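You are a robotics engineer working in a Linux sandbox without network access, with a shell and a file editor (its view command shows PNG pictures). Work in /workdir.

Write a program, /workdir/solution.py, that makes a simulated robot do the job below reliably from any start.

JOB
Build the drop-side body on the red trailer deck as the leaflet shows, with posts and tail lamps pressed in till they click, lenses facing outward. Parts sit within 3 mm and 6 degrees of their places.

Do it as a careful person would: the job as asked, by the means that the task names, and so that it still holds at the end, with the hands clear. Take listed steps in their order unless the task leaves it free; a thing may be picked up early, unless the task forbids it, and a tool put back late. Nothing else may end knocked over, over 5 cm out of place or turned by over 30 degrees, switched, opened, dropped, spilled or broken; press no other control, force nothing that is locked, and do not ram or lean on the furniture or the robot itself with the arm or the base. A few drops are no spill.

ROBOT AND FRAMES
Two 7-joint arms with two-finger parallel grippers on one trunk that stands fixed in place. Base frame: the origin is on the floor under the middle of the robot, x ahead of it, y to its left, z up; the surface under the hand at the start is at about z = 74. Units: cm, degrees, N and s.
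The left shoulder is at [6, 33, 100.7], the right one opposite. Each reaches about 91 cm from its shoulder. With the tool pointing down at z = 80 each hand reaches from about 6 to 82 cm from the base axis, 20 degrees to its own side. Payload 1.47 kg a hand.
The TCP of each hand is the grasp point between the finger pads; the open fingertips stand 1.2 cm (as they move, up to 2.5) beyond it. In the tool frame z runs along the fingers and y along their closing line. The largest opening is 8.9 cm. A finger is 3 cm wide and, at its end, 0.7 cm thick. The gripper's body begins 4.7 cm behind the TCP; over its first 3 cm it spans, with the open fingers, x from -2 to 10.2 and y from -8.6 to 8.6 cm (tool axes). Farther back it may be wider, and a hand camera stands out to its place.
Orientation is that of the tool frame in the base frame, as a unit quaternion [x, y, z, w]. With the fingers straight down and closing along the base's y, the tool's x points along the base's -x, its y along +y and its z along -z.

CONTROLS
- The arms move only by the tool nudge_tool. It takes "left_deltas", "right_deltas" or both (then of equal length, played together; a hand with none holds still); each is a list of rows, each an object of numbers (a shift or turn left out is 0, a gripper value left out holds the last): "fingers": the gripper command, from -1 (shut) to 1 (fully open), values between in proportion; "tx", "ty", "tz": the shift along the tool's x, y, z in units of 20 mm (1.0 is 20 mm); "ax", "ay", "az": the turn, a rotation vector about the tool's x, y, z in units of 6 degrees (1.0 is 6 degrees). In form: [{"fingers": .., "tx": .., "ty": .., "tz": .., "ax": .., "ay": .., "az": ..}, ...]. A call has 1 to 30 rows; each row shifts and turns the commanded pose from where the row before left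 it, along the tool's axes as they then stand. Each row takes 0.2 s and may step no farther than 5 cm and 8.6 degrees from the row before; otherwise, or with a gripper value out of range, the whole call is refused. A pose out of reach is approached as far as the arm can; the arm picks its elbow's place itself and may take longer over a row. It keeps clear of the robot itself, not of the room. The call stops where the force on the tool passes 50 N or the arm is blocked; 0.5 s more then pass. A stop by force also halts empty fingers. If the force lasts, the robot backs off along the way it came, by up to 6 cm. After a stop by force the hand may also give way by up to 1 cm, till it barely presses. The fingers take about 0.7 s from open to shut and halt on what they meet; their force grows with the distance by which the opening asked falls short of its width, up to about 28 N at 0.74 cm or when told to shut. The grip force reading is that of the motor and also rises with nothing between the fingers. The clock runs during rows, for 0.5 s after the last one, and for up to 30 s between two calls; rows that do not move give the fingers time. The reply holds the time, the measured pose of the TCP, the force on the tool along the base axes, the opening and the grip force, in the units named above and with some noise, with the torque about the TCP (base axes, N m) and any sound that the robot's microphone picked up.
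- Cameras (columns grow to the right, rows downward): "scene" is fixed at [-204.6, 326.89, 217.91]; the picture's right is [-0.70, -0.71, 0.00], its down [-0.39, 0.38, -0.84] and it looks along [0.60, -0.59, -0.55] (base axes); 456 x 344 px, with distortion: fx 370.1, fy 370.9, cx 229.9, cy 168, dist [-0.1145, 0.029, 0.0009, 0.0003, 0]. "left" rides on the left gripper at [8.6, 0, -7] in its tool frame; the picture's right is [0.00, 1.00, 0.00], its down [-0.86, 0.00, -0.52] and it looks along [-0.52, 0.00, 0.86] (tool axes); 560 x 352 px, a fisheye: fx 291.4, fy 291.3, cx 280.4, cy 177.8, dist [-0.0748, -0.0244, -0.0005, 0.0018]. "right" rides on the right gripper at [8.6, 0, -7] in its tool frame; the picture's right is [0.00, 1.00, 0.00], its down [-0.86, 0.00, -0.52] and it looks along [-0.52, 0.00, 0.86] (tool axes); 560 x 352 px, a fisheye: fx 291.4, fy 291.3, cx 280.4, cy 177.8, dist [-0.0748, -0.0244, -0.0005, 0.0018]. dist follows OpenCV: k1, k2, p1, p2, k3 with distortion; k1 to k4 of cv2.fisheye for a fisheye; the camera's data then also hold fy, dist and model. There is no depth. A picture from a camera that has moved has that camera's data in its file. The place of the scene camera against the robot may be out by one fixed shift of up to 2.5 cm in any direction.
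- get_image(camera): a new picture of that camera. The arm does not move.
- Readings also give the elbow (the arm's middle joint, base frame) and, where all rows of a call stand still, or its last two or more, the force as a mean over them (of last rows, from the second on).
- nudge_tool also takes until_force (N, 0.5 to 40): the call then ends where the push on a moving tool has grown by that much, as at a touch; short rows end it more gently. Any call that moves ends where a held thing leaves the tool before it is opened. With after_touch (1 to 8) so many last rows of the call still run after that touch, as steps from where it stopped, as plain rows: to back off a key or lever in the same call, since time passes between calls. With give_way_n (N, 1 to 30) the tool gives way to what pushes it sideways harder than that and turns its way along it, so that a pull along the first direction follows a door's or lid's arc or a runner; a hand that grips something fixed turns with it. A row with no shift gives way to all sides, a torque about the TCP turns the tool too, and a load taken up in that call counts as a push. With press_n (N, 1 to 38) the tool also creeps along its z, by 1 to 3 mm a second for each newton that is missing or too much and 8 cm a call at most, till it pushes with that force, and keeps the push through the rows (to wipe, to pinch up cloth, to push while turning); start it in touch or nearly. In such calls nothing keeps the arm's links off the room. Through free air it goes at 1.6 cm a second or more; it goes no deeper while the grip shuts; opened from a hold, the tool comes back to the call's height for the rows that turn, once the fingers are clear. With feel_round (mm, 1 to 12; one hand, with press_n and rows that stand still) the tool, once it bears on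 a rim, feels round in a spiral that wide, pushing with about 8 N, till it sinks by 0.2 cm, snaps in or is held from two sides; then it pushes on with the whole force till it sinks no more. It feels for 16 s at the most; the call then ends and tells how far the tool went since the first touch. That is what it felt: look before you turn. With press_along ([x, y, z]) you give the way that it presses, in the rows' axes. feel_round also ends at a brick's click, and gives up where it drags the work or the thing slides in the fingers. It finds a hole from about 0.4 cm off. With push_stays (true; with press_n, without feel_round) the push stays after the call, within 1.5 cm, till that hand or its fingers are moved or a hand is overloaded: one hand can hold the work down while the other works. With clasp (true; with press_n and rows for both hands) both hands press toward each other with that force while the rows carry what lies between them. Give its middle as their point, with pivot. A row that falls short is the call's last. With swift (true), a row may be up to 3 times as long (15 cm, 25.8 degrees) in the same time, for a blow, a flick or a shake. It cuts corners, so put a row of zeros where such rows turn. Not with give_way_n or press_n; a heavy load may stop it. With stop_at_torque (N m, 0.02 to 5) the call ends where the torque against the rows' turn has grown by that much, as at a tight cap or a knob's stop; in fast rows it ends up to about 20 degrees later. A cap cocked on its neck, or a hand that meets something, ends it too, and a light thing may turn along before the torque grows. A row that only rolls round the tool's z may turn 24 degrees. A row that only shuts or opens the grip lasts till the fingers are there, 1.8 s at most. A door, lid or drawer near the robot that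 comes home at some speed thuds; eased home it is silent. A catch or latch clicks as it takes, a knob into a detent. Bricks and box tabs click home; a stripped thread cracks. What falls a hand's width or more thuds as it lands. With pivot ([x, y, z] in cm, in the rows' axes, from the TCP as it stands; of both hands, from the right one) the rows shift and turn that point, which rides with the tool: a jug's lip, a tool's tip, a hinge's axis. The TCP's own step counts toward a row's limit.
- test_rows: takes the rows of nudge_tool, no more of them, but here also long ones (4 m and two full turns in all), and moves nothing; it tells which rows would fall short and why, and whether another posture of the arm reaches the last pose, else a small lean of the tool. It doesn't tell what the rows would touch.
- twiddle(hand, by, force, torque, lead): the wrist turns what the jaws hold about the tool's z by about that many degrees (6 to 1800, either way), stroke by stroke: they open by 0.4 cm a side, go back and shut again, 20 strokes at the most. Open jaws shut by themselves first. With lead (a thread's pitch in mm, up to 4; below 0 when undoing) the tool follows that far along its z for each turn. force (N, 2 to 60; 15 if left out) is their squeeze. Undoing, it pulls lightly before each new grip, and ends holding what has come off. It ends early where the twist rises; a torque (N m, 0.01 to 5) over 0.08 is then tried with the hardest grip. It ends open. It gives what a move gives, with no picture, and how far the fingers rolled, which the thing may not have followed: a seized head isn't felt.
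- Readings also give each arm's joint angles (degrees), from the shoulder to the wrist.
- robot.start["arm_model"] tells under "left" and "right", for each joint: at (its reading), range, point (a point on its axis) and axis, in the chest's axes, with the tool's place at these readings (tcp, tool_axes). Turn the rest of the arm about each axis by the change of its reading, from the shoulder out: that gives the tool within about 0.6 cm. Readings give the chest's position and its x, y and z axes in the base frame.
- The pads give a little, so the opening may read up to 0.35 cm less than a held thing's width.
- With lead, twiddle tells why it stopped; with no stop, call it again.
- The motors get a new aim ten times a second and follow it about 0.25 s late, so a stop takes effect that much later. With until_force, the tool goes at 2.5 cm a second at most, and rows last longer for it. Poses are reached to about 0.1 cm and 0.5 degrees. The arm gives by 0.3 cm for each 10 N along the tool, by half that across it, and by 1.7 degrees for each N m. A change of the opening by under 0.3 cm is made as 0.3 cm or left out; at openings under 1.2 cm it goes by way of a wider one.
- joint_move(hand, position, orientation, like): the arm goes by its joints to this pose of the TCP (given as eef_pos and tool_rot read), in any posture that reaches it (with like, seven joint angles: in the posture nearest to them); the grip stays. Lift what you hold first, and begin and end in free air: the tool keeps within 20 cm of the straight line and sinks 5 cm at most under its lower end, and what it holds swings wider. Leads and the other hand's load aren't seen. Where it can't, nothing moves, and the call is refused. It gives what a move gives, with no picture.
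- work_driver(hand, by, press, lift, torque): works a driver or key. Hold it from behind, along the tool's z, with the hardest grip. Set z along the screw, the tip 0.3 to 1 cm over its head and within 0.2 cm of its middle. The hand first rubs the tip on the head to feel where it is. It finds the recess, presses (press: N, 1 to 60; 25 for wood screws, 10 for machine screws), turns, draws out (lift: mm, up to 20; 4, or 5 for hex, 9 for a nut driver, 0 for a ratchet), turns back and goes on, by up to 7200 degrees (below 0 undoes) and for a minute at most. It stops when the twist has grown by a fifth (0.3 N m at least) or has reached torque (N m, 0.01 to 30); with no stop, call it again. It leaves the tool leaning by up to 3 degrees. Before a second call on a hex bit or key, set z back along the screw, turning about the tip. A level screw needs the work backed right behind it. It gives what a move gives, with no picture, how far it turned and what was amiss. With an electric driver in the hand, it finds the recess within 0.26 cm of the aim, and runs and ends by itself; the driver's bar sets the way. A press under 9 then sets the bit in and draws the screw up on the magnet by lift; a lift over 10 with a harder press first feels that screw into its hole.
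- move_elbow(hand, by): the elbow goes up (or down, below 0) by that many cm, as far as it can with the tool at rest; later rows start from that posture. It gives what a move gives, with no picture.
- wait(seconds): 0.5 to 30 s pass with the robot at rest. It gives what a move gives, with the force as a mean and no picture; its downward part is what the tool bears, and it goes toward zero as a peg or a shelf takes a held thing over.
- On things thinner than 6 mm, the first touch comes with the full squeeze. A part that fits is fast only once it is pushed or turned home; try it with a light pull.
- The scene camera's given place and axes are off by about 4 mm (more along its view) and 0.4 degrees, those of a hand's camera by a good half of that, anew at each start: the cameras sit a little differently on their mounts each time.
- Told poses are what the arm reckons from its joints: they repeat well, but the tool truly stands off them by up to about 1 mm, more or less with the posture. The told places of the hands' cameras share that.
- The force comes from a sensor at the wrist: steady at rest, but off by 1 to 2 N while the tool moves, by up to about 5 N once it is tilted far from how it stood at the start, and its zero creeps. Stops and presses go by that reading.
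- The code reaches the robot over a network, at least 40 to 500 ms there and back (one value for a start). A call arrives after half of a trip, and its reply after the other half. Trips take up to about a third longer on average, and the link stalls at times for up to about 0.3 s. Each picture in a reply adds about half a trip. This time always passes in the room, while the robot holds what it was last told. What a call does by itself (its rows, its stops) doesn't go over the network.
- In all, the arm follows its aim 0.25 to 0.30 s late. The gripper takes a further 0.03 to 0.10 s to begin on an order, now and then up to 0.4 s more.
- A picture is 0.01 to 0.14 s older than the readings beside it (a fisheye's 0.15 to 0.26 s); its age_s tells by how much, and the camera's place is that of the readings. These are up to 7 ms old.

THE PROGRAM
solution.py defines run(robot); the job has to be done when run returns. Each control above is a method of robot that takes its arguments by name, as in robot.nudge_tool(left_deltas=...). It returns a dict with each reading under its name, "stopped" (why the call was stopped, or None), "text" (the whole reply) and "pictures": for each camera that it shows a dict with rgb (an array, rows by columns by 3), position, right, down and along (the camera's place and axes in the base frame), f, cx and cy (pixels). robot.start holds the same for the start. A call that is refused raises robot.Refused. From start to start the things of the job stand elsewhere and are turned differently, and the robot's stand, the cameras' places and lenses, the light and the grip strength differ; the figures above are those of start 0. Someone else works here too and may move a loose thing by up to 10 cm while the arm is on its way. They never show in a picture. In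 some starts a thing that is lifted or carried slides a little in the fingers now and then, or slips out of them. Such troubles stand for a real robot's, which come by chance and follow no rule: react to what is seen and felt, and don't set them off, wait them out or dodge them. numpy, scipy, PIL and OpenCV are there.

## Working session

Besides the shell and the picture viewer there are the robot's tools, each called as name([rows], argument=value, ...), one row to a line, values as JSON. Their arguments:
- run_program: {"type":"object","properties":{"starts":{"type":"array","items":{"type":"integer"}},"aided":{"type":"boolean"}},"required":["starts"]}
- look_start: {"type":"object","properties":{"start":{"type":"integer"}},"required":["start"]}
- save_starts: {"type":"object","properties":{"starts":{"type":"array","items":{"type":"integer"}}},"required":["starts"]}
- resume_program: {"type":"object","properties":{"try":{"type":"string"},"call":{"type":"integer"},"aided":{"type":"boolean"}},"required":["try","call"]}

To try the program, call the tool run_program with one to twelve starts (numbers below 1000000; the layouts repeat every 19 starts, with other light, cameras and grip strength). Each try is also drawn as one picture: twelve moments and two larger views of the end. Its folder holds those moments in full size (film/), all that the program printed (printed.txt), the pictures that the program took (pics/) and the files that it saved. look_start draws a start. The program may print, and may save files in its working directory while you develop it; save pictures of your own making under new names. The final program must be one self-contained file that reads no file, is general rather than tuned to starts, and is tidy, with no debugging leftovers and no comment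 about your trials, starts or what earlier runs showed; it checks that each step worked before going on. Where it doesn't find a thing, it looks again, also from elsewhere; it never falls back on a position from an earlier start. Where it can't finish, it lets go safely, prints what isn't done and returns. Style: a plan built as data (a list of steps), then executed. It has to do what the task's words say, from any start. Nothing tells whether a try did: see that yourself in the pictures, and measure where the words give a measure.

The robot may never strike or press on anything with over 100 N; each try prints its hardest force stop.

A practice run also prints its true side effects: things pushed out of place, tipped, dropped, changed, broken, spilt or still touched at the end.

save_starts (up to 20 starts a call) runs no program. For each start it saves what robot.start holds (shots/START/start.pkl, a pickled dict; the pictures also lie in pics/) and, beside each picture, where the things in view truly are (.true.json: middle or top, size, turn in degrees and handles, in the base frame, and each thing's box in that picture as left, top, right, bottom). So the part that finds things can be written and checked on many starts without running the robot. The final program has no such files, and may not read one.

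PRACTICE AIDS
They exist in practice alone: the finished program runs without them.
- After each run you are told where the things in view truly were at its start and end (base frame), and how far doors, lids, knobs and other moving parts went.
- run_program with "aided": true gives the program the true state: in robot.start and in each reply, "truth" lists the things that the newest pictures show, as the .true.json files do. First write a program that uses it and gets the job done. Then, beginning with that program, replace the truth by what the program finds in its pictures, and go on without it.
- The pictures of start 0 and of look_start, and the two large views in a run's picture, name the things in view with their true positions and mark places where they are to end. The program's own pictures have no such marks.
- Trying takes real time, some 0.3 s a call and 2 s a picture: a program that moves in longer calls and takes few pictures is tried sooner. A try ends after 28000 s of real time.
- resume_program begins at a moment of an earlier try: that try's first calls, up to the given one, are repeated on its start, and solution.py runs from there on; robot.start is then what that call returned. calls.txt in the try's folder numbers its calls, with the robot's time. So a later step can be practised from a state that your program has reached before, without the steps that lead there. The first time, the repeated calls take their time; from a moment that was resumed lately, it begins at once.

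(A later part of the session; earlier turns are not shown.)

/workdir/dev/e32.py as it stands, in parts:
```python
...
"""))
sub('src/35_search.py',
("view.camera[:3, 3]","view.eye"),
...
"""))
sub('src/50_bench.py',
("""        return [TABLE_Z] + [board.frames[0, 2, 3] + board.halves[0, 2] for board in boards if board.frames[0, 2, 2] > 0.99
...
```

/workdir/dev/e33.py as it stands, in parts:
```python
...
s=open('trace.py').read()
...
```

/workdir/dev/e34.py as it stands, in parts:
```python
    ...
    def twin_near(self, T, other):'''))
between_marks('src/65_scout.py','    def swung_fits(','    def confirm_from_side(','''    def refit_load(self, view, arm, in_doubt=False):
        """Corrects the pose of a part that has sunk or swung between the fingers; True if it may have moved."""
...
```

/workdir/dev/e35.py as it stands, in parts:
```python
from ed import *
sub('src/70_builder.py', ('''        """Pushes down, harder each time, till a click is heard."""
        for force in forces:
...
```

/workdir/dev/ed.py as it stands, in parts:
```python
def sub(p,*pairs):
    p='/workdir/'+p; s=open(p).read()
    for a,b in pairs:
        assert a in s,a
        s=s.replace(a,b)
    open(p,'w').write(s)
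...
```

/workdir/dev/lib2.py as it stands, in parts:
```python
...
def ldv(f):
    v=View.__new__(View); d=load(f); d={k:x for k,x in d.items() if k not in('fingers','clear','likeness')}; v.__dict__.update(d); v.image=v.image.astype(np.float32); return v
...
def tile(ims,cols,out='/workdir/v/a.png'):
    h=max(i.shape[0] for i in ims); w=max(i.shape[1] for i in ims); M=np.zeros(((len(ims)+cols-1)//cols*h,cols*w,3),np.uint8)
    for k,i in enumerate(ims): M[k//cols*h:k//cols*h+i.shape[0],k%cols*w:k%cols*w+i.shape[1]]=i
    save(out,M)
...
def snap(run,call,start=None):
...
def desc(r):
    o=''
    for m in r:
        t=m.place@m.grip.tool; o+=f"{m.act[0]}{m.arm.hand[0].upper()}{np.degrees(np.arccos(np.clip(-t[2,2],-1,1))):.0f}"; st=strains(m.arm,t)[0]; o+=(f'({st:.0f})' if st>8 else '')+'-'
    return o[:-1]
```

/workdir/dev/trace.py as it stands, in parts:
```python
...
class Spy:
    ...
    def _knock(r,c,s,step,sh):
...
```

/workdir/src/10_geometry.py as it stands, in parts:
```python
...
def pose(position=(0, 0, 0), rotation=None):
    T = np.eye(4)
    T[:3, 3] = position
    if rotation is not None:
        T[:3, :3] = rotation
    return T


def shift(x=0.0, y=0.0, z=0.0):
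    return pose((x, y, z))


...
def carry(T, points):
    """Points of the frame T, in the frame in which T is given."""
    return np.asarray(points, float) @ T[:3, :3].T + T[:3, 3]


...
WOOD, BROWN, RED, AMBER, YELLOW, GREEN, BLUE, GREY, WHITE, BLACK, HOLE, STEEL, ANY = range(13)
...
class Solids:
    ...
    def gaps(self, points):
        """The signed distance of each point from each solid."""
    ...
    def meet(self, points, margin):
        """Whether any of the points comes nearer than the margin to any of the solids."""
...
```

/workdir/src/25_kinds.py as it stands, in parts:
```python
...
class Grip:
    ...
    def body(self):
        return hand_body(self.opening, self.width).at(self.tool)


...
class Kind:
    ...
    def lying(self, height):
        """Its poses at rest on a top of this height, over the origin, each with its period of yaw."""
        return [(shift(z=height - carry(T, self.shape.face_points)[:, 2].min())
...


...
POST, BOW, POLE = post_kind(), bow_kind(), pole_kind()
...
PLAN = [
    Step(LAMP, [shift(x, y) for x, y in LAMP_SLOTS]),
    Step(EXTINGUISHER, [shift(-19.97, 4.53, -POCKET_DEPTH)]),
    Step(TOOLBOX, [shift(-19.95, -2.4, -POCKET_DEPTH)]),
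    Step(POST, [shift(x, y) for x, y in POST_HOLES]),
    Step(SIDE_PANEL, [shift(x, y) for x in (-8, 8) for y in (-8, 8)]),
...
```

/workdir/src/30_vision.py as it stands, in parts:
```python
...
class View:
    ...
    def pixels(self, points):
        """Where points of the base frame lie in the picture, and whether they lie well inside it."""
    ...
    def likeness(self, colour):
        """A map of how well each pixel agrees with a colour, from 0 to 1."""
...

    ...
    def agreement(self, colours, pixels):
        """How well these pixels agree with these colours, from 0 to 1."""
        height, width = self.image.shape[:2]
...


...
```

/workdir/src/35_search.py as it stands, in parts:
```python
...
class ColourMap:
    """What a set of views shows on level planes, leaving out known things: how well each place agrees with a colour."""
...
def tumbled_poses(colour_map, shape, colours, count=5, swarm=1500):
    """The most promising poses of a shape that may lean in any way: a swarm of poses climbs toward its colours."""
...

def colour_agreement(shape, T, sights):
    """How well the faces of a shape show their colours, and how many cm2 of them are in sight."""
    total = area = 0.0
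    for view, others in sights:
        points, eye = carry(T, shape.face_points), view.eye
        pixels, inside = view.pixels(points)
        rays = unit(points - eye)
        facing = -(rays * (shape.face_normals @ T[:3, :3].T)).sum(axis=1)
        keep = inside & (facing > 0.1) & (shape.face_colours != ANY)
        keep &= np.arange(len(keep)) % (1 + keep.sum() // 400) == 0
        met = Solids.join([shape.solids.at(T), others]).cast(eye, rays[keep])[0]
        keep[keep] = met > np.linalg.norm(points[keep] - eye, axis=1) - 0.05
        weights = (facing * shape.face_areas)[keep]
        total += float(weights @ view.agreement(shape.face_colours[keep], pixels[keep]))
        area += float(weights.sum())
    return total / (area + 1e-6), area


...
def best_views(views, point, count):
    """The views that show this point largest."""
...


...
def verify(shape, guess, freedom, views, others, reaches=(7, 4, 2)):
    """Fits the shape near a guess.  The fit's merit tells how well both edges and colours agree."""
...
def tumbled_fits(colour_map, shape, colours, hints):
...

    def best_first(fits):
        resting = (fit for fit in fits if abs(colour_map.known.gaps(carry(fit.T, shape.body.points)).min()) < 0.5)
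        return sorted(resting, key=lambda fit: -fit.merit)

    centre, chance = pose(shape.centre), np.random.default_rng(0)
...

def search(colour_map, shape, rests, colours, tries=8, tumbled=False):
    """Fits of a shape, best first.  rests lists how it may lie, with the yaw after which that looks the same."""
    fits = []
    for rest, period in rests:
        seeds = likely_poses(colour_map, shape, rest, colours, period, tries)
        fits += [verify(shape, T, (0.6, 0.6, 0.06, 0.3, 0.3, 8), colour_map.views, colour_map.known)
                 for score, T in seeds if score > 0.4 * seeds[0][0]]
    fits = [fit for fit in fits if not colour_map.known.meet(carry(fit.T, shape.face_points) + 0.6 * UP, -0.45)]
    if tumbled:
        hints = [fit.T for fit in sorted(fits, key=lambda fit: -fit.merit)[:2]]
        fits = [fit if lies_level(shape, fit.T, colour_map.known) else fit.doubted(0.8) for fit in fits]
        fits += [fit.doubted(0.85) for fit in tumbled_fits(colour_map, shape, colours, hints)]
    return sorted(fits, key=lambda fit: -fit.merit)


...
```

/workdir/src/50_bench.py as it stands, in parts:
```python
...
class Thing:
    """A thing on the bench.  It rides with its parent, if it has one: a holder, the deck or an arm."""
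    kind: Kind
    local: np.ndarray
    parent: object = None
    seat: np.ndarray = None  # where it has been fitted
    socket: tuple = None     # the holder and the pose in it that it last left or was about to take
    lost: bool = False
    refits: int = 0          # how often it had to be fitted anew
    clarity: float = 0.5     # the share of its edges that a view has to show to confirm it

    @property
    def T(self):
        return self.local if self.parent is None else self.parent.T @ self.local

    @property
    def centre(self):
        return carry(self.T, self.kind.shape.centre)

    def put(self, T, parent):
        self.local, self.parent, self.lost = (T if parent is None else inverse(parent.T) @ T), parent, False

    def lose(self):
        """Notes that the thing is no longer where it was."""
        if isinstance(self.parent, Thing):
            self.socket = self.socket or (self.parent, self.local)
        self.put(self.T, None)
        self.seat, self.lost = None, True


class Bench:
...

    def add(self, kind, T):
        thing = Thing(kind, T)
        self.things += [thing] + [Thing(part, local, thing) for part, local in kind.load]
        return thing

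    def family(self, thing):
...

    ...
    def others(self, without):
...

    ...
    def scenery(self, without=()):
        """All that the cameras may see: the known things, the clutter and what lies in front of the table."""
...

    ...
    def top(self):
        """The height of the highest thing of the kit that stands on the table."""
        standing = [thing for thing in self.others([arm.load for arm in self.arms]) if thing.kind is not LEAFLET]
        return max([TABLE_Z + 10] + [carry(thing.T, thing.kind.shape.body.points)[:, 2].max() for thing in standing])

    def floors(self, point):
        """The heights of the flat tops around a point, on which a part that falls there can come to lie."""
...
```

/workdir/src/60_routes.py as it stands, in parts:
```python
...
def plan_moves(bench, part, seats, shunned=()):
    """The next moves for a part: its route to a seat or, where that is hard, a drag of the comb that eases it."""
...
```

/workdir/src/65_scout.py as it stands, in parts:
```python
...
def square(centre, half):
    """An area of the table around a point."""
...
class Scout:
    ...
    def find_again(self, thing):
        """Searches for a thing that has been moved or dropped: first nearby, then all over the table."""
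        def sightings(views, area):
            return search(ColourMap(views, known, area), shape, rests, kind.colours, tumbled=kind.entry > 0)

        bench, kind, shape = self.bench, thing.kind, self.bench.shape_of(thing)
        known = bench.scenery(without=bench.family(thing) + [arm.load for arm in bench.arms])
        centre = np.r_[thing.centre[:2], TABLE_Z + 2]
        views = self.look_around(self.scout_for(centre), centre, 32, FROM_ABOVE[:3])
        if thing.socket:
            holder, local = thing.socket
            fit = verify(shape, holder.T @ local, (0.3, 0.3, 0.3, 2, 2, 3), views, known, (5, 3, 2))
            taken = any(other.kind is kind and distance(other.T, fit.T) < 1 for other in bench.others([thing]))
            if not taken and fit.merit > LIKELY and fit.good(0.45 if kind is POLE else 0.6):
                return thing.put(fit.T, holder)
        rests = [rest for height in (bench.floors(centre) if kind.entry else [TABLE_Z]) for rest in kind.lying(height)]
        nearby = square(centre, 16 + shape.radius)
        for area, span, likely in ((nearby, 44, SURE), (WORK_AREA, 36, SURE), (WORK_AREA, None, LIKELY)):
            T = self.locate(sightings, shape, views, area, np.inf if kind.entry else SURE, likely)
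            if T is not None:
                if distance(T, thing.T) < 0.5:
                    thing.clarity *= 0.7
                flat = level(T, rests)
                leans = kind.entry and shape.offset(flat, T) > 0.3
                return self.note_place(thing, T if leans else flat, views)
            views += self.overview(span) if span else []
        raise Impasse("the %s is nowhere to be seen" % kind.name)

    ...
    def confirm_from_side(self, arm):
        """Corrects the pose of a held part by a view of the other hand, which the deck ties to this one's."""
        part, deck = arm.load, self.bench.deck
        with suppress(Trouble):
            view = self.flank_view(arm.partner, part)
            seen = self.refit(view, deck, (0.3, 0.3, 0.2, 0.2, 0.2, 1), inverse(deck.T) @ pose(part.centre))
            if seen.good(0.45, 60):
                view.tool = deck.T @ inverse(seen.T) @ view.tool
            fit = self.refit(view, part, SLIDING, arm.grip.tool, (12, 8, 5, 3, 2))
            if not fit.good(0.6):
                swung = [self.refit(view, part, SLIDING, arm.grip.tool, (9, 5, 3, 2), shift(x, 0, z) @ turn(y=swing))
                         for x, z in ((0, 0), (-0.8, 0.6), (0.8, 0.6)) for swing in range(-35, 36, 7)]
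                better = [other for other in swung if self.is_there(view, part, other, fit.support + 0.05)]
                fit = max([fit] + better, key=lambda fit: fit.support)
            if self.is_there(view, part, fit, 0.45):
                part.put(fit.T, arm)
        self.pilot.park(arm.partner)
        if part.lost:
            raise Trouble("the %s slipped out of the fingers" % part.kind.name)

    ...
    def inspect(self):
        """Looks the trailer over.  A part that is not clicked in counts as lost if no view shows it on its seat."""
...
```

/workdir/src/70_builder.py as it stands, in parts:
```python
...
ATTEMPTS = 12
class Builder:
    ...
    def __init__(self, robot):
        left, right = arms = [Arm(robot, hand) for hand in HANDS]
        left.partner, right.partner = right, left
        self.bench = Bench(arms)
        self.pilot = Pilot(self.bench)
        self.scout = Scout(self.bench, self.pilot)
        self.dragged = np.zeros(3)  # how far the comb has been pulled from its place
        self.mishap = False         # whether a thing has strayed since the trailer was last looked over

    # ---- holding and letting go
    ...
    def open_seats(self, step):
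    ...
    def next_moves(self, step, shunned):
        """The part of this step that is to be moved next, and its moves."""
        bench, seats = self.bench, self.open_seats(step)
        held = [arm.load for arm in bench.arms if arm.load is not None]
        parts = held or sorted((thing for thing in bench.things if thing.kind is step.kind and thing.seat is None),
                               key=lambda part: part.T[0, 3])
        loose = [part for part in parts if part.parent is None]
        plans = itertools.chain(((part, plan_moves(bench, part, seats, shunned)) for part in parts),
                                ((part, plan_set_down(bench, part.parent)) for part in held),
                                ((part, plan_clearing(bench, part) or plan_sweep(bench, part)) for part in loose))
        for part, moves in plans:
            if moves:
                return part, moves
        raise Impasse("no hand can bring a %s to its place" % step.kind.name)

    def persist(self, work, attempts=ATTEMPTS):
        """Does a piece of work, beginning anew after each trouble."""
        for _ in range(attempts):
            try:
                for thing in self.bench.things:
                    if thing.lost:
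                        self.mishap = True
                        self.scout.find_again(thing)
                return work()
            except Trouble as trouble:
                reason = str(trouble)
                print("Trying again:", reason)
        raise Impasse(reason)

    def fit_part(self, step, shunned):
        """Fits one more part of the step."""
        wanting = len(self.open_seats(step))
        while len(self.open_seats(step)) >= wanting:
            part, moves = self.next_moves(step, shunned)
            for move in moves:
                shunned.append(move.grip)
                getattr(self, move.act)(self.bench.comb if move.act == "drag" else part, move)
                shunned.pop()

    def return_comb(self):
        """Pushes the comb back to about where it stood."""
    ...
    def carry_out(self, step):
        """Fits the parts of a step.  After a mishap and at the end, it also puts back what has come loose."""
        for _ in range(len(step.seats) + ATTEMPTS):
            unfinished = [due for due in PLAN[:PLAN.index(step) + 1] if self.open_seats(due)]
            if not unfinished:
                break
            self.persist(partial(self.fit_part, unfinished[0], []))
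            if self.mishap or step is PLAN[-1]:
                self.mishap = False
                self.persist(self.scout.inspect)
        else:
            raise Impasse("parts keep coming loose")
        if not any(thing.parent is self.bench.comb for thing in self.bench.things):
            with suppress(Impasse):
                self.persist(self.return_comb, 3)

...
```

```bash
cd /workdir; cat src/30_vision.py | sed -n 1,269p
```

```text
# ---------------------------------------------------------------- pictures

# For each colour: its log(R/G) and log(B/G), their spreads, and its least and greatest brightness
# against the table's.
PALETTE = {
    WOOD: (0.19, -0.29, 0.07, 0.10, 0.25, 3.0),
    BROWN: (0.36, -0.38, 0.10, 0.13, 0.15, 3.0),
    RED: (1.25, -0.08, 0.35, 0.17, 0.20, 3.0),
    AMBER: (0.50, -1.50, 0.17, 0.55, 0.55, 3.0),
    YELLOW: (0.22, -1.50, 0.11, 0.55, 0.45, 3.0),
    GREEN: (-0.75, -0.50, 0.30, 0.16, 0.20, 3.0),
    BLUE: (-0.50, 0.58, 0.22, 0.22, 0.20, 3.0),
    GREY: (-0.01, 0.00, 0.06, 0.07, 0.33, 3.0),
    WHITE: (0.02, -0.04, 0.05, 0.07, 0.65, 9.0),
    STEEL: (0.08, -0.07, 0.05, 0.06, 0.45, 9.0),
    BLACK: (0.10, -0.05, 0.25, 0.18, 0.00, 0.40),
}
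TABLE_TINT = np.array([1.21, 1.0, 0.75])


def camera_pose(picture):
    axes = np.array([picture["right"], picture["down"], picture["along"]]).T
    return pose(picture["position"], Rotation.from_matrix(axes).as_matrix())


def white_balance(rgb):
    """The gains that give the wooden table, which fills most of the picture, its usual tint."""
    sample = rgb[5:200, 100:460].reshape(-1, 3) + 1.0
    a, b = np.log(sample[:, 0] / sample[:, 1]), np.log(sample[:, 2] / sample[:, 1])
    wood = (np.abs(a - 0.19) < 0.17) & (np.abs(b + 0.29) < 0.17) & (sample[:, 1] > 50)
    return TABLE_TINT / np.exp([np.median(a[wood]), 0, np.median(b[wood])]) if wood.sum() > 3000 else np.ones(3)


def tint_error(seen, expected):
    """How far a tint is off; being still more vivid than a vivid colour hardly counts."""
    error = seen - expected
    return np.where(error * expected > 0, 0.3 * error, error) if abs(expected) > 0.55 else error


class View:
    """One picture of a hand camera, with the pose of the tool from which it was taken."""

    def __init__(self, hand, picture, tool, mount, balance, opening=8.9):
        self.hand, self.tool, self.mount, self.opening = hand, tool, mount, opening
        self.focal = np.array([picture["f"], picture["fy"]])
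        self.centre = np.array([picture["cx"], picture["cy"]])
        self.dist = np.asarray(picture["dist"], float)
        self.image = (picture["rgb"] * balance).astype(np.float32)

    @property
    def camera(self):
        return self.tool @ self.mount

    @property
    def eye(self):
        return self.camera[:3, 3]

    @cached_property
    def fingers(self):
        return Solids.of(finger_pieces(self.opening)).at(self.tool)

    @cached_property
    def coarse_rays(self):
        height, width = self.image.shape[:2]
        return self.rays(np.stack(np.meshgrid(np.arange(2, width, 4), np.arange(2, height, 4)), axis=-1))

    def render(self, solids):
        """Maps of the range and the colour that these solids and the hand's own fingers would show."""
        ranges, colours, _ = Solids.join([solids, self.fingers]).cast(self.eye, self.coarse_rays.reshape(-1, 3))
        return [cv2.resize(values.reshape(self.coarse_rays.shape[:2]).astype(np.float32), self.image.shape[1::-1],
                           interpolation=cv2.INTER_NEAREST) for values in (ranges, colours)]

    def shows(self, point):
        ray = point - self.eye
        return self.pixels(point)[1] and self.fingers.cast(self.eye, unit(ray)[None])[0][0] > np.linalg.norm(ray)

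    def _stretch(self, angle):
        return 1 + np.polyval(np.r_[self.dist[::-1], 0], angle * angle)

    def pixels(self, points):
        """Where points of the base frame lie in the picture, and whether they lie well inside it."""
        local = carry(inverse(self.camera), points)
        radius = np.hypot(local[..., 0], local[..., 1]) + 1e-9
        angle = np.arctan2(radius, local[..., 2])
        pixels = self.centre + self.focal * local[..., :2] * (angle * self._stretch(angle) / radius)[..., None]
        height, width = self.image.shape[:2]
        inside = (angle < 1.03) & (pixels > 4).all(axis=-1) & (pixels < (width - 5, height - 5)).all(axis=-1)
        return pixels, inside

    def rays(self, pixels):
        """The unit directions, in the base frame, in which these pixels look."""
        flat = (pixels - self.centre) / self.focal
        bent = np.linalg.norm(flat, axis=-1) + 1e-9
        angle = bent.copy()
        for _ in range(10):
            angle = bent / self._stretch(angle)
        local = np.concatenate([flat * (np.sin(angle) / bent)[..., None], np.cos(angle)[..., None]], axis=-1)
        return local @ self.camera[:3, :3].T

    def likeness(self, colour):
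        """A map of how well each pixel agrees with a colour, from 0 to 1."""
        return self._likenesses[colour] / np.float32(255)

    @cached_property
    def _likenesses(self):
        smooth = cv2.GaussianBlur(self.image, (0, 0), 0.9)
        logs = np.log(smooth + 6)
        a, b = logs[..., 0] - logs[..., 1], logs[..., 2] - logs[..., 1]
        value = smooth.max(axis=2)
        wood = (np.abs(a - 0.19) < 0.1) & (np.abs(b + 0.29) < 0.12) & (value > 45)
        level = float(np.median(value[wood])) if wood.sum() > 2000 else 120.0
        grain = (2.0 / (smooth.mean(axis=2) + 6)) ** 2
        maps = np.empty((ANY + 1,) + a.shape, np.float32)
        for colour, (a0, b0, sa, sb, darkest, brightest) in PALETTE.items():
            off = tint_error(a, a0) ** 2 / (sa * sa + grain) + tint_error(b, b0) ** 2 / (sb * sb + grain)
            lit = np.clip((value / level - darkest) / 0.1 + 1, 0, 1)
            lit *= np.clip((brightest - value / level) / 0.15 + 1, 0, 1)
            maps[colour] = lit / (1 + (off / 4) ** 2)
        maps[HOLE] = np.clip((0.75 - value / level) / 0.3, 0, 1)
        maps[STEEL] = maps[[STEEL, GREY, WHITE]].max(axis=0)
        maps[ANY] = 0.6
        return np.rint(255 * maps).astype(np.uint8)

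    def shades(self, pixels):
        """The logarithm of the brightness at a table of pixels."""
        return np.log(cv2.remap(self.image.sum(axis=2), pixels.astype(np.float32), None, cv2.INTER_LINEAR) + 20)

    def agreement(self, colours, pixels):
        """How well these pixels agree with these colours, from 0 to 1."""
        height, width = self.image.shape[:2]
        column = np.clip(np.rint(pixels[..., 0]).astype(int), 0, width - 1)
        row = np.clip(np.rint(pixels[..., 1]).astype(int), 0, height - 1)
        return self._likenesses[colours, row, column] / 255


@dataclass
class Edges:
    """The points of a model's edges that a view should show, with the colours on their two sides."""
    points: np.ndarray
    ways: np.ndarray
    before: np.ndarray
    after: np.ndarray
    weights: np.ndarray


def expected_edges(view, shape, T, others):
    """The edges of a shape at pose T that the view shows clear of other edges."""
    eye, focal = view.eye, view.focal[0]
    points, ways = carry(T, shape.edge_points), shape.edge_ways @ T[:3, :3].T
    on_axis = shape.edge_radii > 0
    middles, axes, radii = points[on_axis], ways[on_axis], shape.edge_radii[on_axis, None]
    aside = np.cross(middles - eye, axes)
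    sine = np.minimum(radii / np.linalg.norm(aside, axis=1, keepdims=True), 1)
    middles, aside = middles + radii * sine * np.cross(unit(aside), axes), unit(aside) * radii * np.sqrt(1 - sine ** 2)
    order = np.r_[np.nonzero(~on_axis)[0], np.tile(np.nonzero(on_axis)[0], 2)]
    points, ways = np.vstack([points[~on_axis], middles + aside, middles - aside]), ways[order]
    steps, sharp = shape.edge_steps[order], shape.edge_radii[order] == 0
    ranges = np.linalg.norm(points - eye, axis=1)
    rays = (points - eye) / ranges[:, None]
    across = np.cross(rays, ways)
    length = focal * steps * np.linalg.norm(across, axis=1) / ranges
    stride = np.maximum(1, (3.0 / (length + 1e-6)).astype(int))
    keep = view.pixels(points)[1] & (np.arange(len(points)) // 4 % stride == 0) & (stride < 12)
    scene = Solids.join([shape.solids.at(T), others])
    keep[keep] = scene.cast(eye, rays[keep])[0] > ranges[keep] - 0.08
    points, ways, rays, across = points[keep], ways[keep], rays[keep], unit(across[keep])
    sides = [scene.cast(eye, unit(rays + offset / focal * across))[1:] for offset in (-2.6, -0.4, 0.4, 2.6)]
    (c0, n0), (c1, n1), (c2, n2), (c3, n3) = sides
    flat = ((n0 * n1).sum(axis=1) > 0.9) & ((n2 * n3).sum(axis=1) > 0.9)
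    crease = sharp[keep] & (c1 == c2) & ((n1 * n2).sum(axis=1) < 0.5) & flat & ~np.isin(c1, (BLACK, HOLE, STEEL, ANY))
    alike = np.isin(c1, (BLACK, HOLE)) & np.isin(c2, (BLACK, HOLE))
    good = (c0 == c1) & (c2 == c3) & ((c1 != c2) | crease) & ~alike
    weights = np.minimum(length * stride, 5.0)[keep] / 5.0 * np.where(crease, 0.4, 1.0)
    back = inverse(T)
    return Edges(carry(back, points[good]), ways[good] @ T[:3, :3], c1[good], c2[good], weights[good])


def match_edges(view, edges, T, reach):
    """Looks across each expected edge for the real one, up to reach pixels off.

    Returns the rays to the edges found, and how much each is to be trusted (0 to 1).
    """
    points, ways = carry(T, edges.points), edges.ways @ T[:3, :3].T
    pixels = view.pixels(points)[0]
    along = unit(view.pixels(points + 0.01 * ways)[0] - pixels)
    across = np.c_[-along[:, 1], along[:, 0]]
    steps = np.arange(-2 * int(reach) - 6, 2 * int(reach) + 7) / 2
    line = (pixels[:, None] + steps[None, :, None] * across[:, None]).astype(np.float32)
    profile = sum(cv2.remap(view.image, line + (offset * along[:, None]).astype(np.float32), None,
                            cv2.INTER_LINEAR, borderMode=cv2.BORDER_REPLICATE) for offset in (-1.5, 0, 1.5)) / 3
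    jump = (profile[:, 8:-4] + profile[:, 9:-3] - profile[:, 4:-8] - profile[:, 3:-9]) / 2
    level = (profile[:, 8:-4] + profile[:, 4:-8]).mean(axis=2) / 2 + 25
    shade = jump.mean(axis=2, keepdims=True)
    strength = np.sqrt(shade[..., 0] ** 2 + ((jump - shade) ** 2).sum(axis=2)) / level
    fits = ((0.15 + view.agreement(edges.before[:, None], line[:, 1:-11]))
            * (0.15 + view.agreement(edges.after[:, None], line[:, 11:-1]))) / 1.3
    peak = np.zeros(strength.shape, bool)
    peak[:, 1:-1] = (strength[:, 1:-1] >= strength[:, :-2]) & (strength[:, 1:-1] > strength[:, 2:])
    worth = peak * fits * np.clip((strength - 0.05) / 0.2, 0, 1)
    best = (worth * np.exp(-0.7 * (steps[6:-6] / reach) ** 2)).argmax(axis=1)
    rows = np.arange(len(best))
    window = profile[rows[:, None], best[:, None] + np.arange(1, 12)]
    low, high = window[:, :2].mean(axis=1), window[:, -2:].mean(axis=1)
    share = np.einsum("nkc,nc->nk", window[:, 1:-1] - low[:, None], high - low)
    share /= ((high - low) ** 2).sum(axis=1)[:, None] + 1e-6
    offset = steps[6:-6][best] + np.clip(0.5 * (0.5 - share).sum(axis=1), -1, 1)
    return view.rays(pixels + offset[:, None] * across), np.sqrt(worth[rows, best])


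def edge_errors(view, edges, T, rays):
    """The misfit of each edge in pixels, and its gradient for a shift of the edge's point."""
    points = carry(T, edges.points)
    offsets = points - view.eye
    slope = unit(np.cross(rays, edges.ways @ T[:3, :3].T)) * view.focal[0]
    slope /= np.linalg.norm(offsets, axis=1)[:, None]
    return (slope * offsets).sum(axis=1), slope, points


def twist_slopes(frame, slope, points):
    """The gradient of the misfits for a twist of the points in the given frame."""
    slope, arm = slope @ frame[:3, :3], carry(inverse(frame), points)
    return np.c_[slope, np.radians(np.cross(arm, slope))]


@dataclass
class Fit:
    """A pose of a shape, and how well the pictures bear it out."""
    T: np.ndarray
    support: float = 0.0  # the share of the expected edges that were found in place
    amount: float = 0.0   # how much edge was expected
    merit: float = 0.0    # how well edges and colours agree together

    def good(self, support=0.45, amount=6.0):
        return self.support >= support and self.amount >= amount

    def doubted(self, factor):
        return replace(self, merit=factor * self.merit)


def fit_shape(shape, guess, freedom, sights, reaches=(6, 3, 2), pivot=None):
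    """Refines the pose of a shape from its edges.

    sights lists (view, other solids).  freedom gives the spread of the guess along and about the
    axes of pivot, a frame that rides with the shape.
    """
    pivot = np.eye(4) if pivot is None else pivot
    freedom, state = np.maximum(np.asarray(freedom, float), 1e-4), np.zeros(6)
    T, found, amount = guess, 0.0, 0.0
    for reach in reaches:
        matched = []
        for view, others in sights:
            edges = expected_edges(view, shape, T, others)
            if len(edges.points):
                matched.append((view, edges) + match_edges(view, edges, T, reach))
        for scale in (0.5 * reach, 0.35 * reach, 0.25 * reach):
            normal, pull, found, amount = np.diag(freedom ** -2), -state / freedom ** 2, 0.0, 0.0
            for view, edges, rays, trust in matched:
                error, slope, points = edge_errors(view, edges, T, rays)
                slopes = twist_slopes(T @ pivot, slope, points)
                weight = edges.weights * trust / (1 + (error / scale) ** 2) ** 2
                normal += slopes.T @ (slopes * weight[:, None])
                pull -= slopes.T @ (weight * error)
                found += float(edges.weights @ (np.minimum(1.5 * trust, 1) * (np.abs(error) < 1.2)))
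                amount += float(edges.weights.sum())
            state = state + np.linalg.solve(normal, pull)
            T = guess @ pivot @ twist(state) @ inverse(pivot)
    return Fit(T, found / max(amount, 1e-6), amount)
```

```bash
cd /workdir/dev; cat > y61.py <<'EOF'
from lib2 import *
run='039_start87'; B=snap(run,639); b=B.bench; part=[t for t in b.things if t.lost][0]; shape=part.kind.shape
vs=[ldv(f"/workdir/runs/{run}/v_{i:03d}.pkl") for i in (140,141,142)]
known=b.scenery(without=[part]); centre=np.r_[part.centre[:2],76]
cm=ColourMap(vs,known,square(centre,16+shape.radius))
t=time.time(); Ts=tumbled_poses(cm,shape,part.kind.colours); print(time.time()-t)
for T in Ts:
    f=verify(shape,T,np.array([.4,.4,.4,8,8,8]),vs,known,(5,3)); print(carry(T,shape.centre),T[2,:3],'->',carry(f.T,shape.centre),f.T[2,:3],'%.2f %.2f'%(f.merit,f.support),'gap %.2f'%known.gaps(carry(f.T,shape.body.points)).min())
print(part.centre)
ims=[]
for v in vs:
    im=(255*v.likeness(STEEL)).astype(np.uint8)[::-1,::-1]; ims.append(np.dstack([im]*3)[:,40:520])
tile(ims,3)
EOF
OMP_NUM_THREADS=1 python y61.py
```

```text
1.5133187770843506
[64.33 17.62 82.63] [0.99 0.16 0.04] -> [64.33 17.7  82.62] [ 0.99  0.15 -0.01] 0.02 0.07 gap 0.02
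[63.3  16.91 86.19] [ 0.96  0.27 -0.02] -> [63.33 16.89 86.25] [ 0.96  0.27 -0.03] 0.02 0.06 gap 0.75
[63.5  16.76 82.08] [-0.95 -0.29 -0.06] -> [63.52 16.83 82.05] [-0.95 -0.3  -0.07] 0.05 0.15 gap -0.06
[85.1  14.92 92.43] [-0.06 -0.86 -0.51] -> [85.1  14.92 92.43] [-0.06 -0.86 -0.51] 0.00 0.00 gap 0.14
[64.03 17.57 84.34] [ 0.98  0.18 -0.05] -> [64.02 17.51 84.38] [ 0.98  0.18 -0.06] 0.02 0.08 gap 0.37
[55.99 14.28 87.7 ]
```

View /workdir/v/a.png

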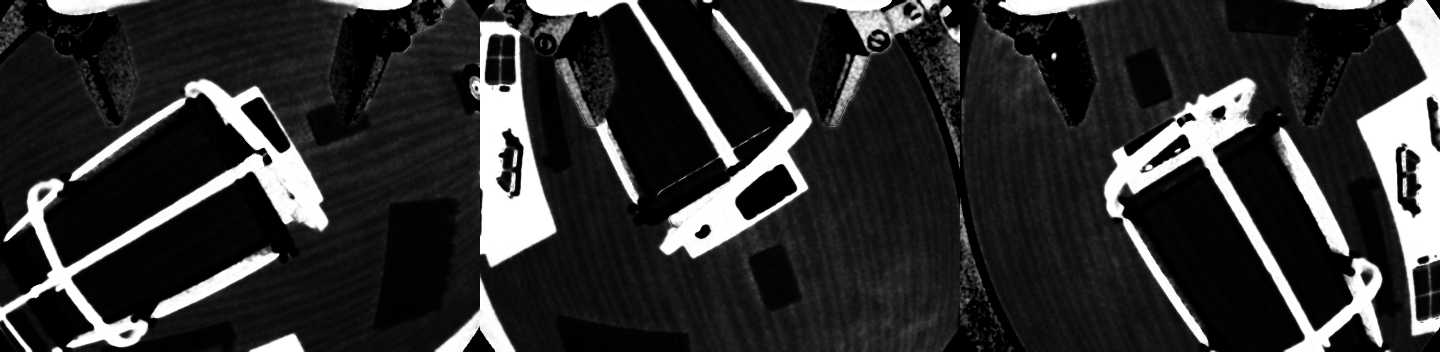

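```bash
cd /workdir; for r in runs/0*; do [ -f $r/log.txt ] || continue; n=$(grep -c "TROUBLE the .* slipped" $r/log.txt); f=$(grep -c "FORCED\|KNOCK" $r/log.txt); if [ $n -gt 0 ] && [ $f -eq 0 ]; then echo "$r: $(grep -A1 "TROUBLE the .* slipped" $r/log.txt | grep -v '^--' | sed -e 's/TROUBLE the//; s/slipped out of the fingers//; s/ e \[.*//; s/#[0-9]* t[0-9]* //' | tr -s ' \n' ' ') | $(grep -h "Not done\|Stopped" $r/printed.txt | tr '\n' ' ' | cut -c1-80)"; fi; done; ls runs | wc -l; grep -n "def carry" -A6 src/10_geometry.py; sed -n 150,200p dev/trace.py
```

```text
runs/019_start6:  tail lamp r DROP [68.56 -21.76 83.80] fire extinguisher l DROP [59.04 41.48 81.54]  | 
runs/019_start8:  post r DROP [58.22 -22.99 94.94]  | Stopped: no hand can bring a side panel to its place. Not done: 3 x side panel. 
runs/023_start24:  roof bow r DROP [50.81 -46.96 96.85]  | 
runs/023_start30:  headboard l DROP [73.35 23.40 96.70]  | 
runs/027_start47:  side panel l DROP [66.95 19.06 93.07]  | 
runs/027_start55:  roof bow r DROP [53.60 -32.47 104.69]  | 
runs/028_start60:  roof bow r DROP [56.03 -42.40 97.13]  | Stopped: there is no clear way for the left hand. Not done: 1 x ridge pole. 
runs/028_start61:  fire extinguisher l DROP [67.15 48.12 91.04] headboard l DROP [75.98 26.91 95.03]  | Stopped: the headboard had to be pulled into the open. Not done: 1 x headboard. 
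runs/032_start54:  headboard l DROP [75.63 27.10 85.05]  | 
runs/032_start57:  side panel l DROP [71.74 30.00 93.18]  | 
runs/032_start60:  headboard l DROP [76.27 20.11 85.32]  | 
runs/032_start61:  fire extinguisher l DROP [67.22 48.12 90.60] post r DROP [58.01 12.24 94.40]  | 
runs/033_start66:  post r DROP [44.61 -21.87 99.79]  | 
runs/039_start87:  fire extinguisher r DROP [47.75 22.66 91.36] roof bow r DROP [56.14 6.81 103.75]  | Stopped: no hand can bring a roof bow to its place. Not done: 1 x roof bow. 
130
71:def carry(T, points):
72-    """Points of the frame T, in the frame in which T is given."""
73-    return np.asarray(points, float) @ T[:3, :3].T + T[:3, 3]
74-
75-
76-def moved(T, by):
77-    """The pose T shifted along the base axes."""
--
259:def carry_samples(T, rows):
260-    return np.c_[carry(T, rows[:, :3]), rows[:, 3:6] @ T[:3, :3].T, rows[:, 6:]]
261-
262-
263-class Shape:
264-    """The model of one thing: its solids, and points sampled along their edges and over their faces."""
265-
    KNOCK=eval(open('/workdir/dev/knock.txt').read())
    def _knock(r,c,s,step,sh):
        for after,name in list(KNOCK):
            if step.kind.name==after:
                KNOCK.remove((after,name)); b=s.bench; part=[t for t in b.things if t.kind.name==name and t.seat is not None][0]; seat=part.seat
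                log('KNOCK',name); part.seat=None; ms=plan_moves(b,part,[seat])
                if not ms: part.seat=seat; log('  cannot'); continue
                arm=ms[0].arm; s.take(part,ms[0]); spot=Router(b,part,[]).free_spots; spot=[p for p in spot if p[2]<75] or spot; rnd=random.Random()
                goal=moved(arm.aim,spot[0]+(rnd.uniform(-2,2),rnd.uniform(-2,2),part.kind.shape.radius*.5+5)-part.centre)
                with suppress(Trouble): s.pilot.travel(arm,goal)
                arm.load=arm.grip=None; arm.set_fingers(arm.opening+1.5); arm.slide(moved(arm.aim,8*UP))
                part.put(b.deck.T@seat,b.deck); part.local=part.seat=seat; part.socket=(b.deck,seat); s.mishap=True
    wrap(Builder,'fit_part',None,_knock)
```

```bash
cd /workdir; rm -rf dev/src_e35; cp -r src dev/src_e35; cat > dev/e36.py <<'EOF'
from ed import *
sub('src/35_search.py',
('''def colour_agreement(shape, T, sights):''','''def tipped_poses(colour_map, shape, T, count=4, swarm=4000):
    """The most promising poses of a shape that has tipped out of the pose T about one of its lowest points."""
    chance, points = np.random.default_rng(0), carry(T, shape.face_points)
    feet = chance.choice(points[points[:, 2] < points[:, 2].min() + 0.1], swarm)
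    turns = Rotation.from_rotvec(chance.normal(0, 0.25, (swarm, 3))).as_matrix()
    probes = chance.choice(len(points), 60)
    places = (points[probes] - feet[:, None]) @ np.swapaxes(turns, 1, 2) + feet[:, None]
    worth = sum(view.agreement(shape.face_colours[probes], view.pixels(places)[0]).mean(axis=1)
                for view in best_views(colour_map.views, points.mean(axis=0), 4))
    tips = (pose(feet[i], turns[i]) @ pose(-feet[i]) for i in np.argsort(-np.atleast_1d(worth))[:200])
    return list(itertools.islice((tip @ T for tip in tips if not colour_map.known.meet(carry(tip, points), -0.5)), count))


def colour_agreement(shape, T, sights):'''),
('''    def best_first(fits):
        resting = (fit for fit in fits if abs(colour_map.known.gaps(carry(fit.T, shape.body.points)).min()) < 0.5)
        return sorted(resting, key=lambda fit: -fit.merit)
''','''    def is_borne(fit):
        """Whether it sinks into nothing, and touches more than the steep face of the leaflet."""
        gaps = colour_map.known.gaps(carry(fit.T, shape.body.points))
        return gaps.min() > -0.5 and gaps[colour_map.known.colours != WHITE].min() < 0.5

    def best_first(fits):
        return sorted(filter(is_borne, fits), key=lambda fit: -fit.merit)
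'''),
('''def search(colour_map, shape, rests, colours, tries=8, tumbled=False):
    """Fits of a shape, best first.  rests lists how it may lie, with the yaw after which that looks the same."""
''','''def search(colour_map, shape, rests, colours, tries=8, tumbled=False, socket=None):
    """Fits of a shape, best first.  rests lists how it may lie, with the yaw after which that looks the same.

    If it may have tumbled, it may also lean in any way, or have tipped out of its pose in a socket.
    """
'''),
('''        hints = [fit.T for fit in sorted(fits, key=lambda fit: -fit.merit)[:2]]
''','''        hints = [fit.T for fit in sorted(fits, key=lambda fit: -fit.merit)[:2]]
        hints += [] if socket is None else tipped_poses(colour_map, shape, socket)
'''))
sub('src/65_scout.py',
('''            return search(ColourMap(views, known, area), shape, rests, kind.colours, tumbled=kind.entry > 0)
''','''            colour_map = ColourMap(views, known, area)
            return search(colour_map, shape, rests, kind.colours, tumbled=kind.entry > 0, socket=socket)
'''),
('''        if thing.socket:
            holder, local = thing.socket
            fit = verify(shape, holder.T @ local, (0.3, 0.3, 0.3, 2, 2, 3), views, known, (5, 3, 2))
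''','''        socket = thing.socket and thing.socket[0].T @ thing.socket[1]
        if thing.socket:
            fit = verify(shape, socket, (0.3, 0.3, 0.3, 2, 2, 3), views, known, (5, 3, 2))
'''),
('''                return thing.put(fit.T, holder)''','''                return thing.put(fit.T, thing.socket[0])'''))
sub('src/50_bench.py',
('''    lost: bool = False
''','''    lost: bool = False
    strayed: bool = False    # whether it has ever been lost
'''),
('''        self.seat, self.lost = None, True''','''        self.seat, self.lost, self.strayed = None, True, True'''))
sub('src/70_builder.py',
('''        self.mishap = False         # whether a thing has strayed since the trailer was last looked over
''',''),
('''    def persist(self, work, attempts=ATTEMPTS):
        """Does a piece of work, beginning anew after each trouble."""
        for _ in range(attempts):
            try:
                for thing in self.bench.things:
                    if thing.lost:
                        self.mishap = True
                        self.scout.find_again(thing)
                return work()
''','''    def recover(self):
        """Finds what is lost, and whatever that has knocked off the trailer."""
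        while any(thing.lost for thing in self.bench.things):
            for thing in self.bench.things:
                if thing.lost:
                    self.scout.find_again(thing)
            if not self.bench.loads:
                self.scout.inspect()

    def persist(self, work, attempts=ATTEMPTS):
        """Does a piece of work, beginning anew after each trouble."""
        for _ in range(attempts):
            try:
                self.recover()
                return work()
'''),
('''    def fit_part(self, step, shunned):
        """Fits one more part of the step."""
        wanting = len(self.open_seats(step))
''','''    def fit_part(self, steps, shunned):
        """Fits one more part, and returns it: the one in hand, else one for the first of the steps that wants one."""
        step = next(step for step in steps
                    if self.open_seats(step) and all(part.kind is step.kind for part in self.bench.loads))
        wanting = len(self.open_seats(step))
'''),
('''                shunned.pop()
''','''                shunned.pop()
        return part
'''),
('''        """Fits the parts of a step.  After a mishap and at the end, it also puts back what has come loose."""
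        for _ in range(len(step.seats) + ATTEMPTS):
            unfinished = [due for due in PLAN[:PLAN.index(step) + 1] if self.open_seats(due)]
            if not unfinished:
                break
            self.persist(partial(self.fit_part, unfinished[0], []))
            if self.mishap or step is PLAN[-1]:
                self.mishap = False
                self.persist(self.scout.inspect)
''','''        """Fits the parts of a step.  After a mishap and at the end, it also puts back what has come loose."""
        steps = PLAN[:PLAN.index(step) + 1]
        for _ in range(len(step.seats) + ATTEMPTS):
            if not any(map(self.open_seats, steps)):
                break
            part = self.persist(partial(self.fit_part, steps, []))
            if part.strayed or step is PLAN[-1]:
                self.persist(self.scout.inspect)
'''),
('''        bench, seats = self.bench, self.open_seats(step)
        held = [arm.load for arm in bench.arms if arm.load is not None]
''','''        bench, seats, held = self.bench, self.open_seats(step), self.bench.loads
'''))
sub('src/50_bench.py',
('''    def add(self, kind, T):''','''    @property
    def loads(self):
        return [arm.load for arm in self.arms if arm.load is not None]

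    def add(self, kind, T):'''),
('''self.others([arm.load for arm in self.arms])''','''self.others(self.loads)'''))
sub('src/65_scout.py',('''bench.family(thing) + [arm.load for arm in bench.arms])''','''bench.family(thing) + bench.loads)'''))
sub('dev/trace.py',('''    def _knock(r,c,s,step,sh):
''','''    def _knock(r,c,s,steps,sh):
        step=r
'''),('s.mishap=True','r.strayed=True'))
EOF
cd dev && python e36.py; grep -n "class Solids" -A22 ../src/10_geometry.py; cat > y62.py <<'EOF'
from lib2 import *
run='039_start87'
for call,ids in ((639,(140,141,142)),(539,(112,113,114))):
    B=snap(run,call); b=B.bench; part=[t for t in b.things if t.lost][0]; shape=part.kind.shape
    vs=[ldv(f"/workdir/runs/{run}/v_{i:03d}.pkl") for i in ids]
    known=b.scenery(without=[part]); centre=np.r_[part.centre[:2],76]
    cm=ColourMap(vs,known,square(centre,16+shape.radius)); so=part.socket[0].T@part.socket[1]
    t=time.time(); Ts=tipped_poses(cm,shape,so); print(time.time()-t)
    for T in Ts:
        f=verify(shape,T,np.array([.4,.4,.4,8,8,8]),vs,known,(5,3)); print(carry(T,shape.centre),T[2,:3],'->',carry(f.T,shape.centre),f.T[2,:3],'%.2f %.2f'%(f.merit,f.support),'gap %.2f'%known.gaps(carry(f.T,shape.body.points)).min())
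    rests=[r for h in b.floors(centre) for r in part.kind.lying(h)]
    fits=search(cm,shape,rests,part.kind.colours,tumbled=True,socket=so); print([('%.2f'%f.merit,carry(f.T,shape.centre)) for f in fits[:3]])
    part.put(fits[0].T,None); step=[s for s in PLAN if s.kind is part.kind][0]
    for t in b.things:
        if t.kind is POLE and t.seat is not None: t.put(shift(0,200,0),None)
    print(desc(plan_moves(b,part,[s for s in step.seats if not any(x.seat is s for x in b.things)])))
EOF
OMP_NUM_THREADS=1 python y62.py
```

```text
121:class Solids:
122-    """A set of boxes and cylinders, each with a frame, half sizes and a colour."""
123-
124-    def __init__(self, frames, halves, colours, rounds):
125-        self.frames, self.halves, self.colours, self.rounds = frames, halves, colours, rounds
126-
127-    @classmethod
128-    def of(cls, pieces):
129-        return cls(*(np.array(column) for column in zip(*pieces)))
130-
131-    @classmethod
132-    def join(cls, sets):
133-        columns = ("frames", "halves", "colours", "rounds")
134-        return cls(*(np.concatenate([getattr(s, c) for s in sets]) for c in columns))
135-
136-    def at(self, T):
137-        return Solids(T @ self.frames, self.halves, self.colours, self.rounds)
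138-
139-    def subset(self, which):
140-        return Solids(self.frames[which], self.halves[which], self.colours[which], self.rounds[which])
141-
142-    def gaps(self, points):
143-        """The signed distance of each point from each solid."""
0.14902734756469727
[56.12 16.7  84.97] [-0.31 -0.07  0.95] -> [56.07 16.51 85.17] [-0.33 -0.1   0.94] 0.79 0.83 gap -0.16
[56.32 16.57 84.72] [-0.35 -0.1   0.93] -> [56.09 16.5  85.15] [-0.33 -0.1   0.94] 0.79 0.83 gap -0.19
[55.68 17.02 82.46] [-0.54 -0.13  0.83] -> [55.58 16.95 82.59] [-0.56 -0.1   0.82] 0.25 0.29 gap -0.44
[55.86 17.13 82.02] [-0.61 -0.07  0.79] -> [55.79 17.08 82.72] [-0.64 -0.04  0.77] 0.28 0.32 gap -0.41
[('0.67', array([56.08, 16.51, 85.17])), ('0.67', array([56.08, 16.49, 85.17])), ('0.23', array([55.78, 17.08, 82.79]))]
tL20-sL0
0.15138816833496094
[58.86 -1.83 87.67] [0.   0.1  0.99] -> [58.73 -1.92 87.98] [-0.    0.11  0.99] 0.90 0.93 gap -0.09
[58.97 -1.8  87.88] [-0.03  0.1   0.99] -> [58.79 -1.91 87.98] [-0.01  0.11  0.99] 0.86 0.88 gap -0.12
[58.73 -1.89 87.39] [0.04 0.13 0.99] -> [58.72 -1.92 87.98] [0.   0.11 0.99] 0.91 0.93 gap -0.09
[58.65 -1.9  87.18] [0.06 0.11 0.99] -> [58.69 -1.92 87.97] [0.01 0.11 0.99] 0.86 0.89 gap -0.09
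[('0.77', array([58.73, -1.92, 87.98])), ('0.76', array([58.73, -1.92, 87.98])), ('0.76', array([58.73, -1.92, 87.98]))]
tR6-sR0
```

```bash
cd /workdir && cat build.sh && ./build.sh dev/trace.py && awk 'length>120{print FILENAME": "FNR": "length}' src/*.py; wc -l src/*.py; ls dev/*.txt dev/*.off; cat dev/resume.txt; cat dev/limit.txt
```

```text
#!/bin/bash
# build.sh [extra dev files...]
cd /workdir; cat src/*.py "$@" > solution.py; python -m py_compile solution.py && wc -l solution.py
2812 solution.py
src/35_search.py: 144: 122
   300 src/10_geometry.py
   144 src/20_shapes.py
   216 src/25_kinds.py
   269 src/30_vision.py
   347 src/35_search.py
    50 src/37_calibration.py
   182 src/40_arms.py
    91 src/50_bench.py
   306 src/60_routes.py
    76 src/62_travel.py
   351 src/65_scout.py
   317 src/70_builder.py
  2649 total
dev/drop.off
dev/knock.off
dev/resume.txt
/workdir/runs/033_start66/s_0214.pklcat: dev/limit.txt: No such file or directory
```

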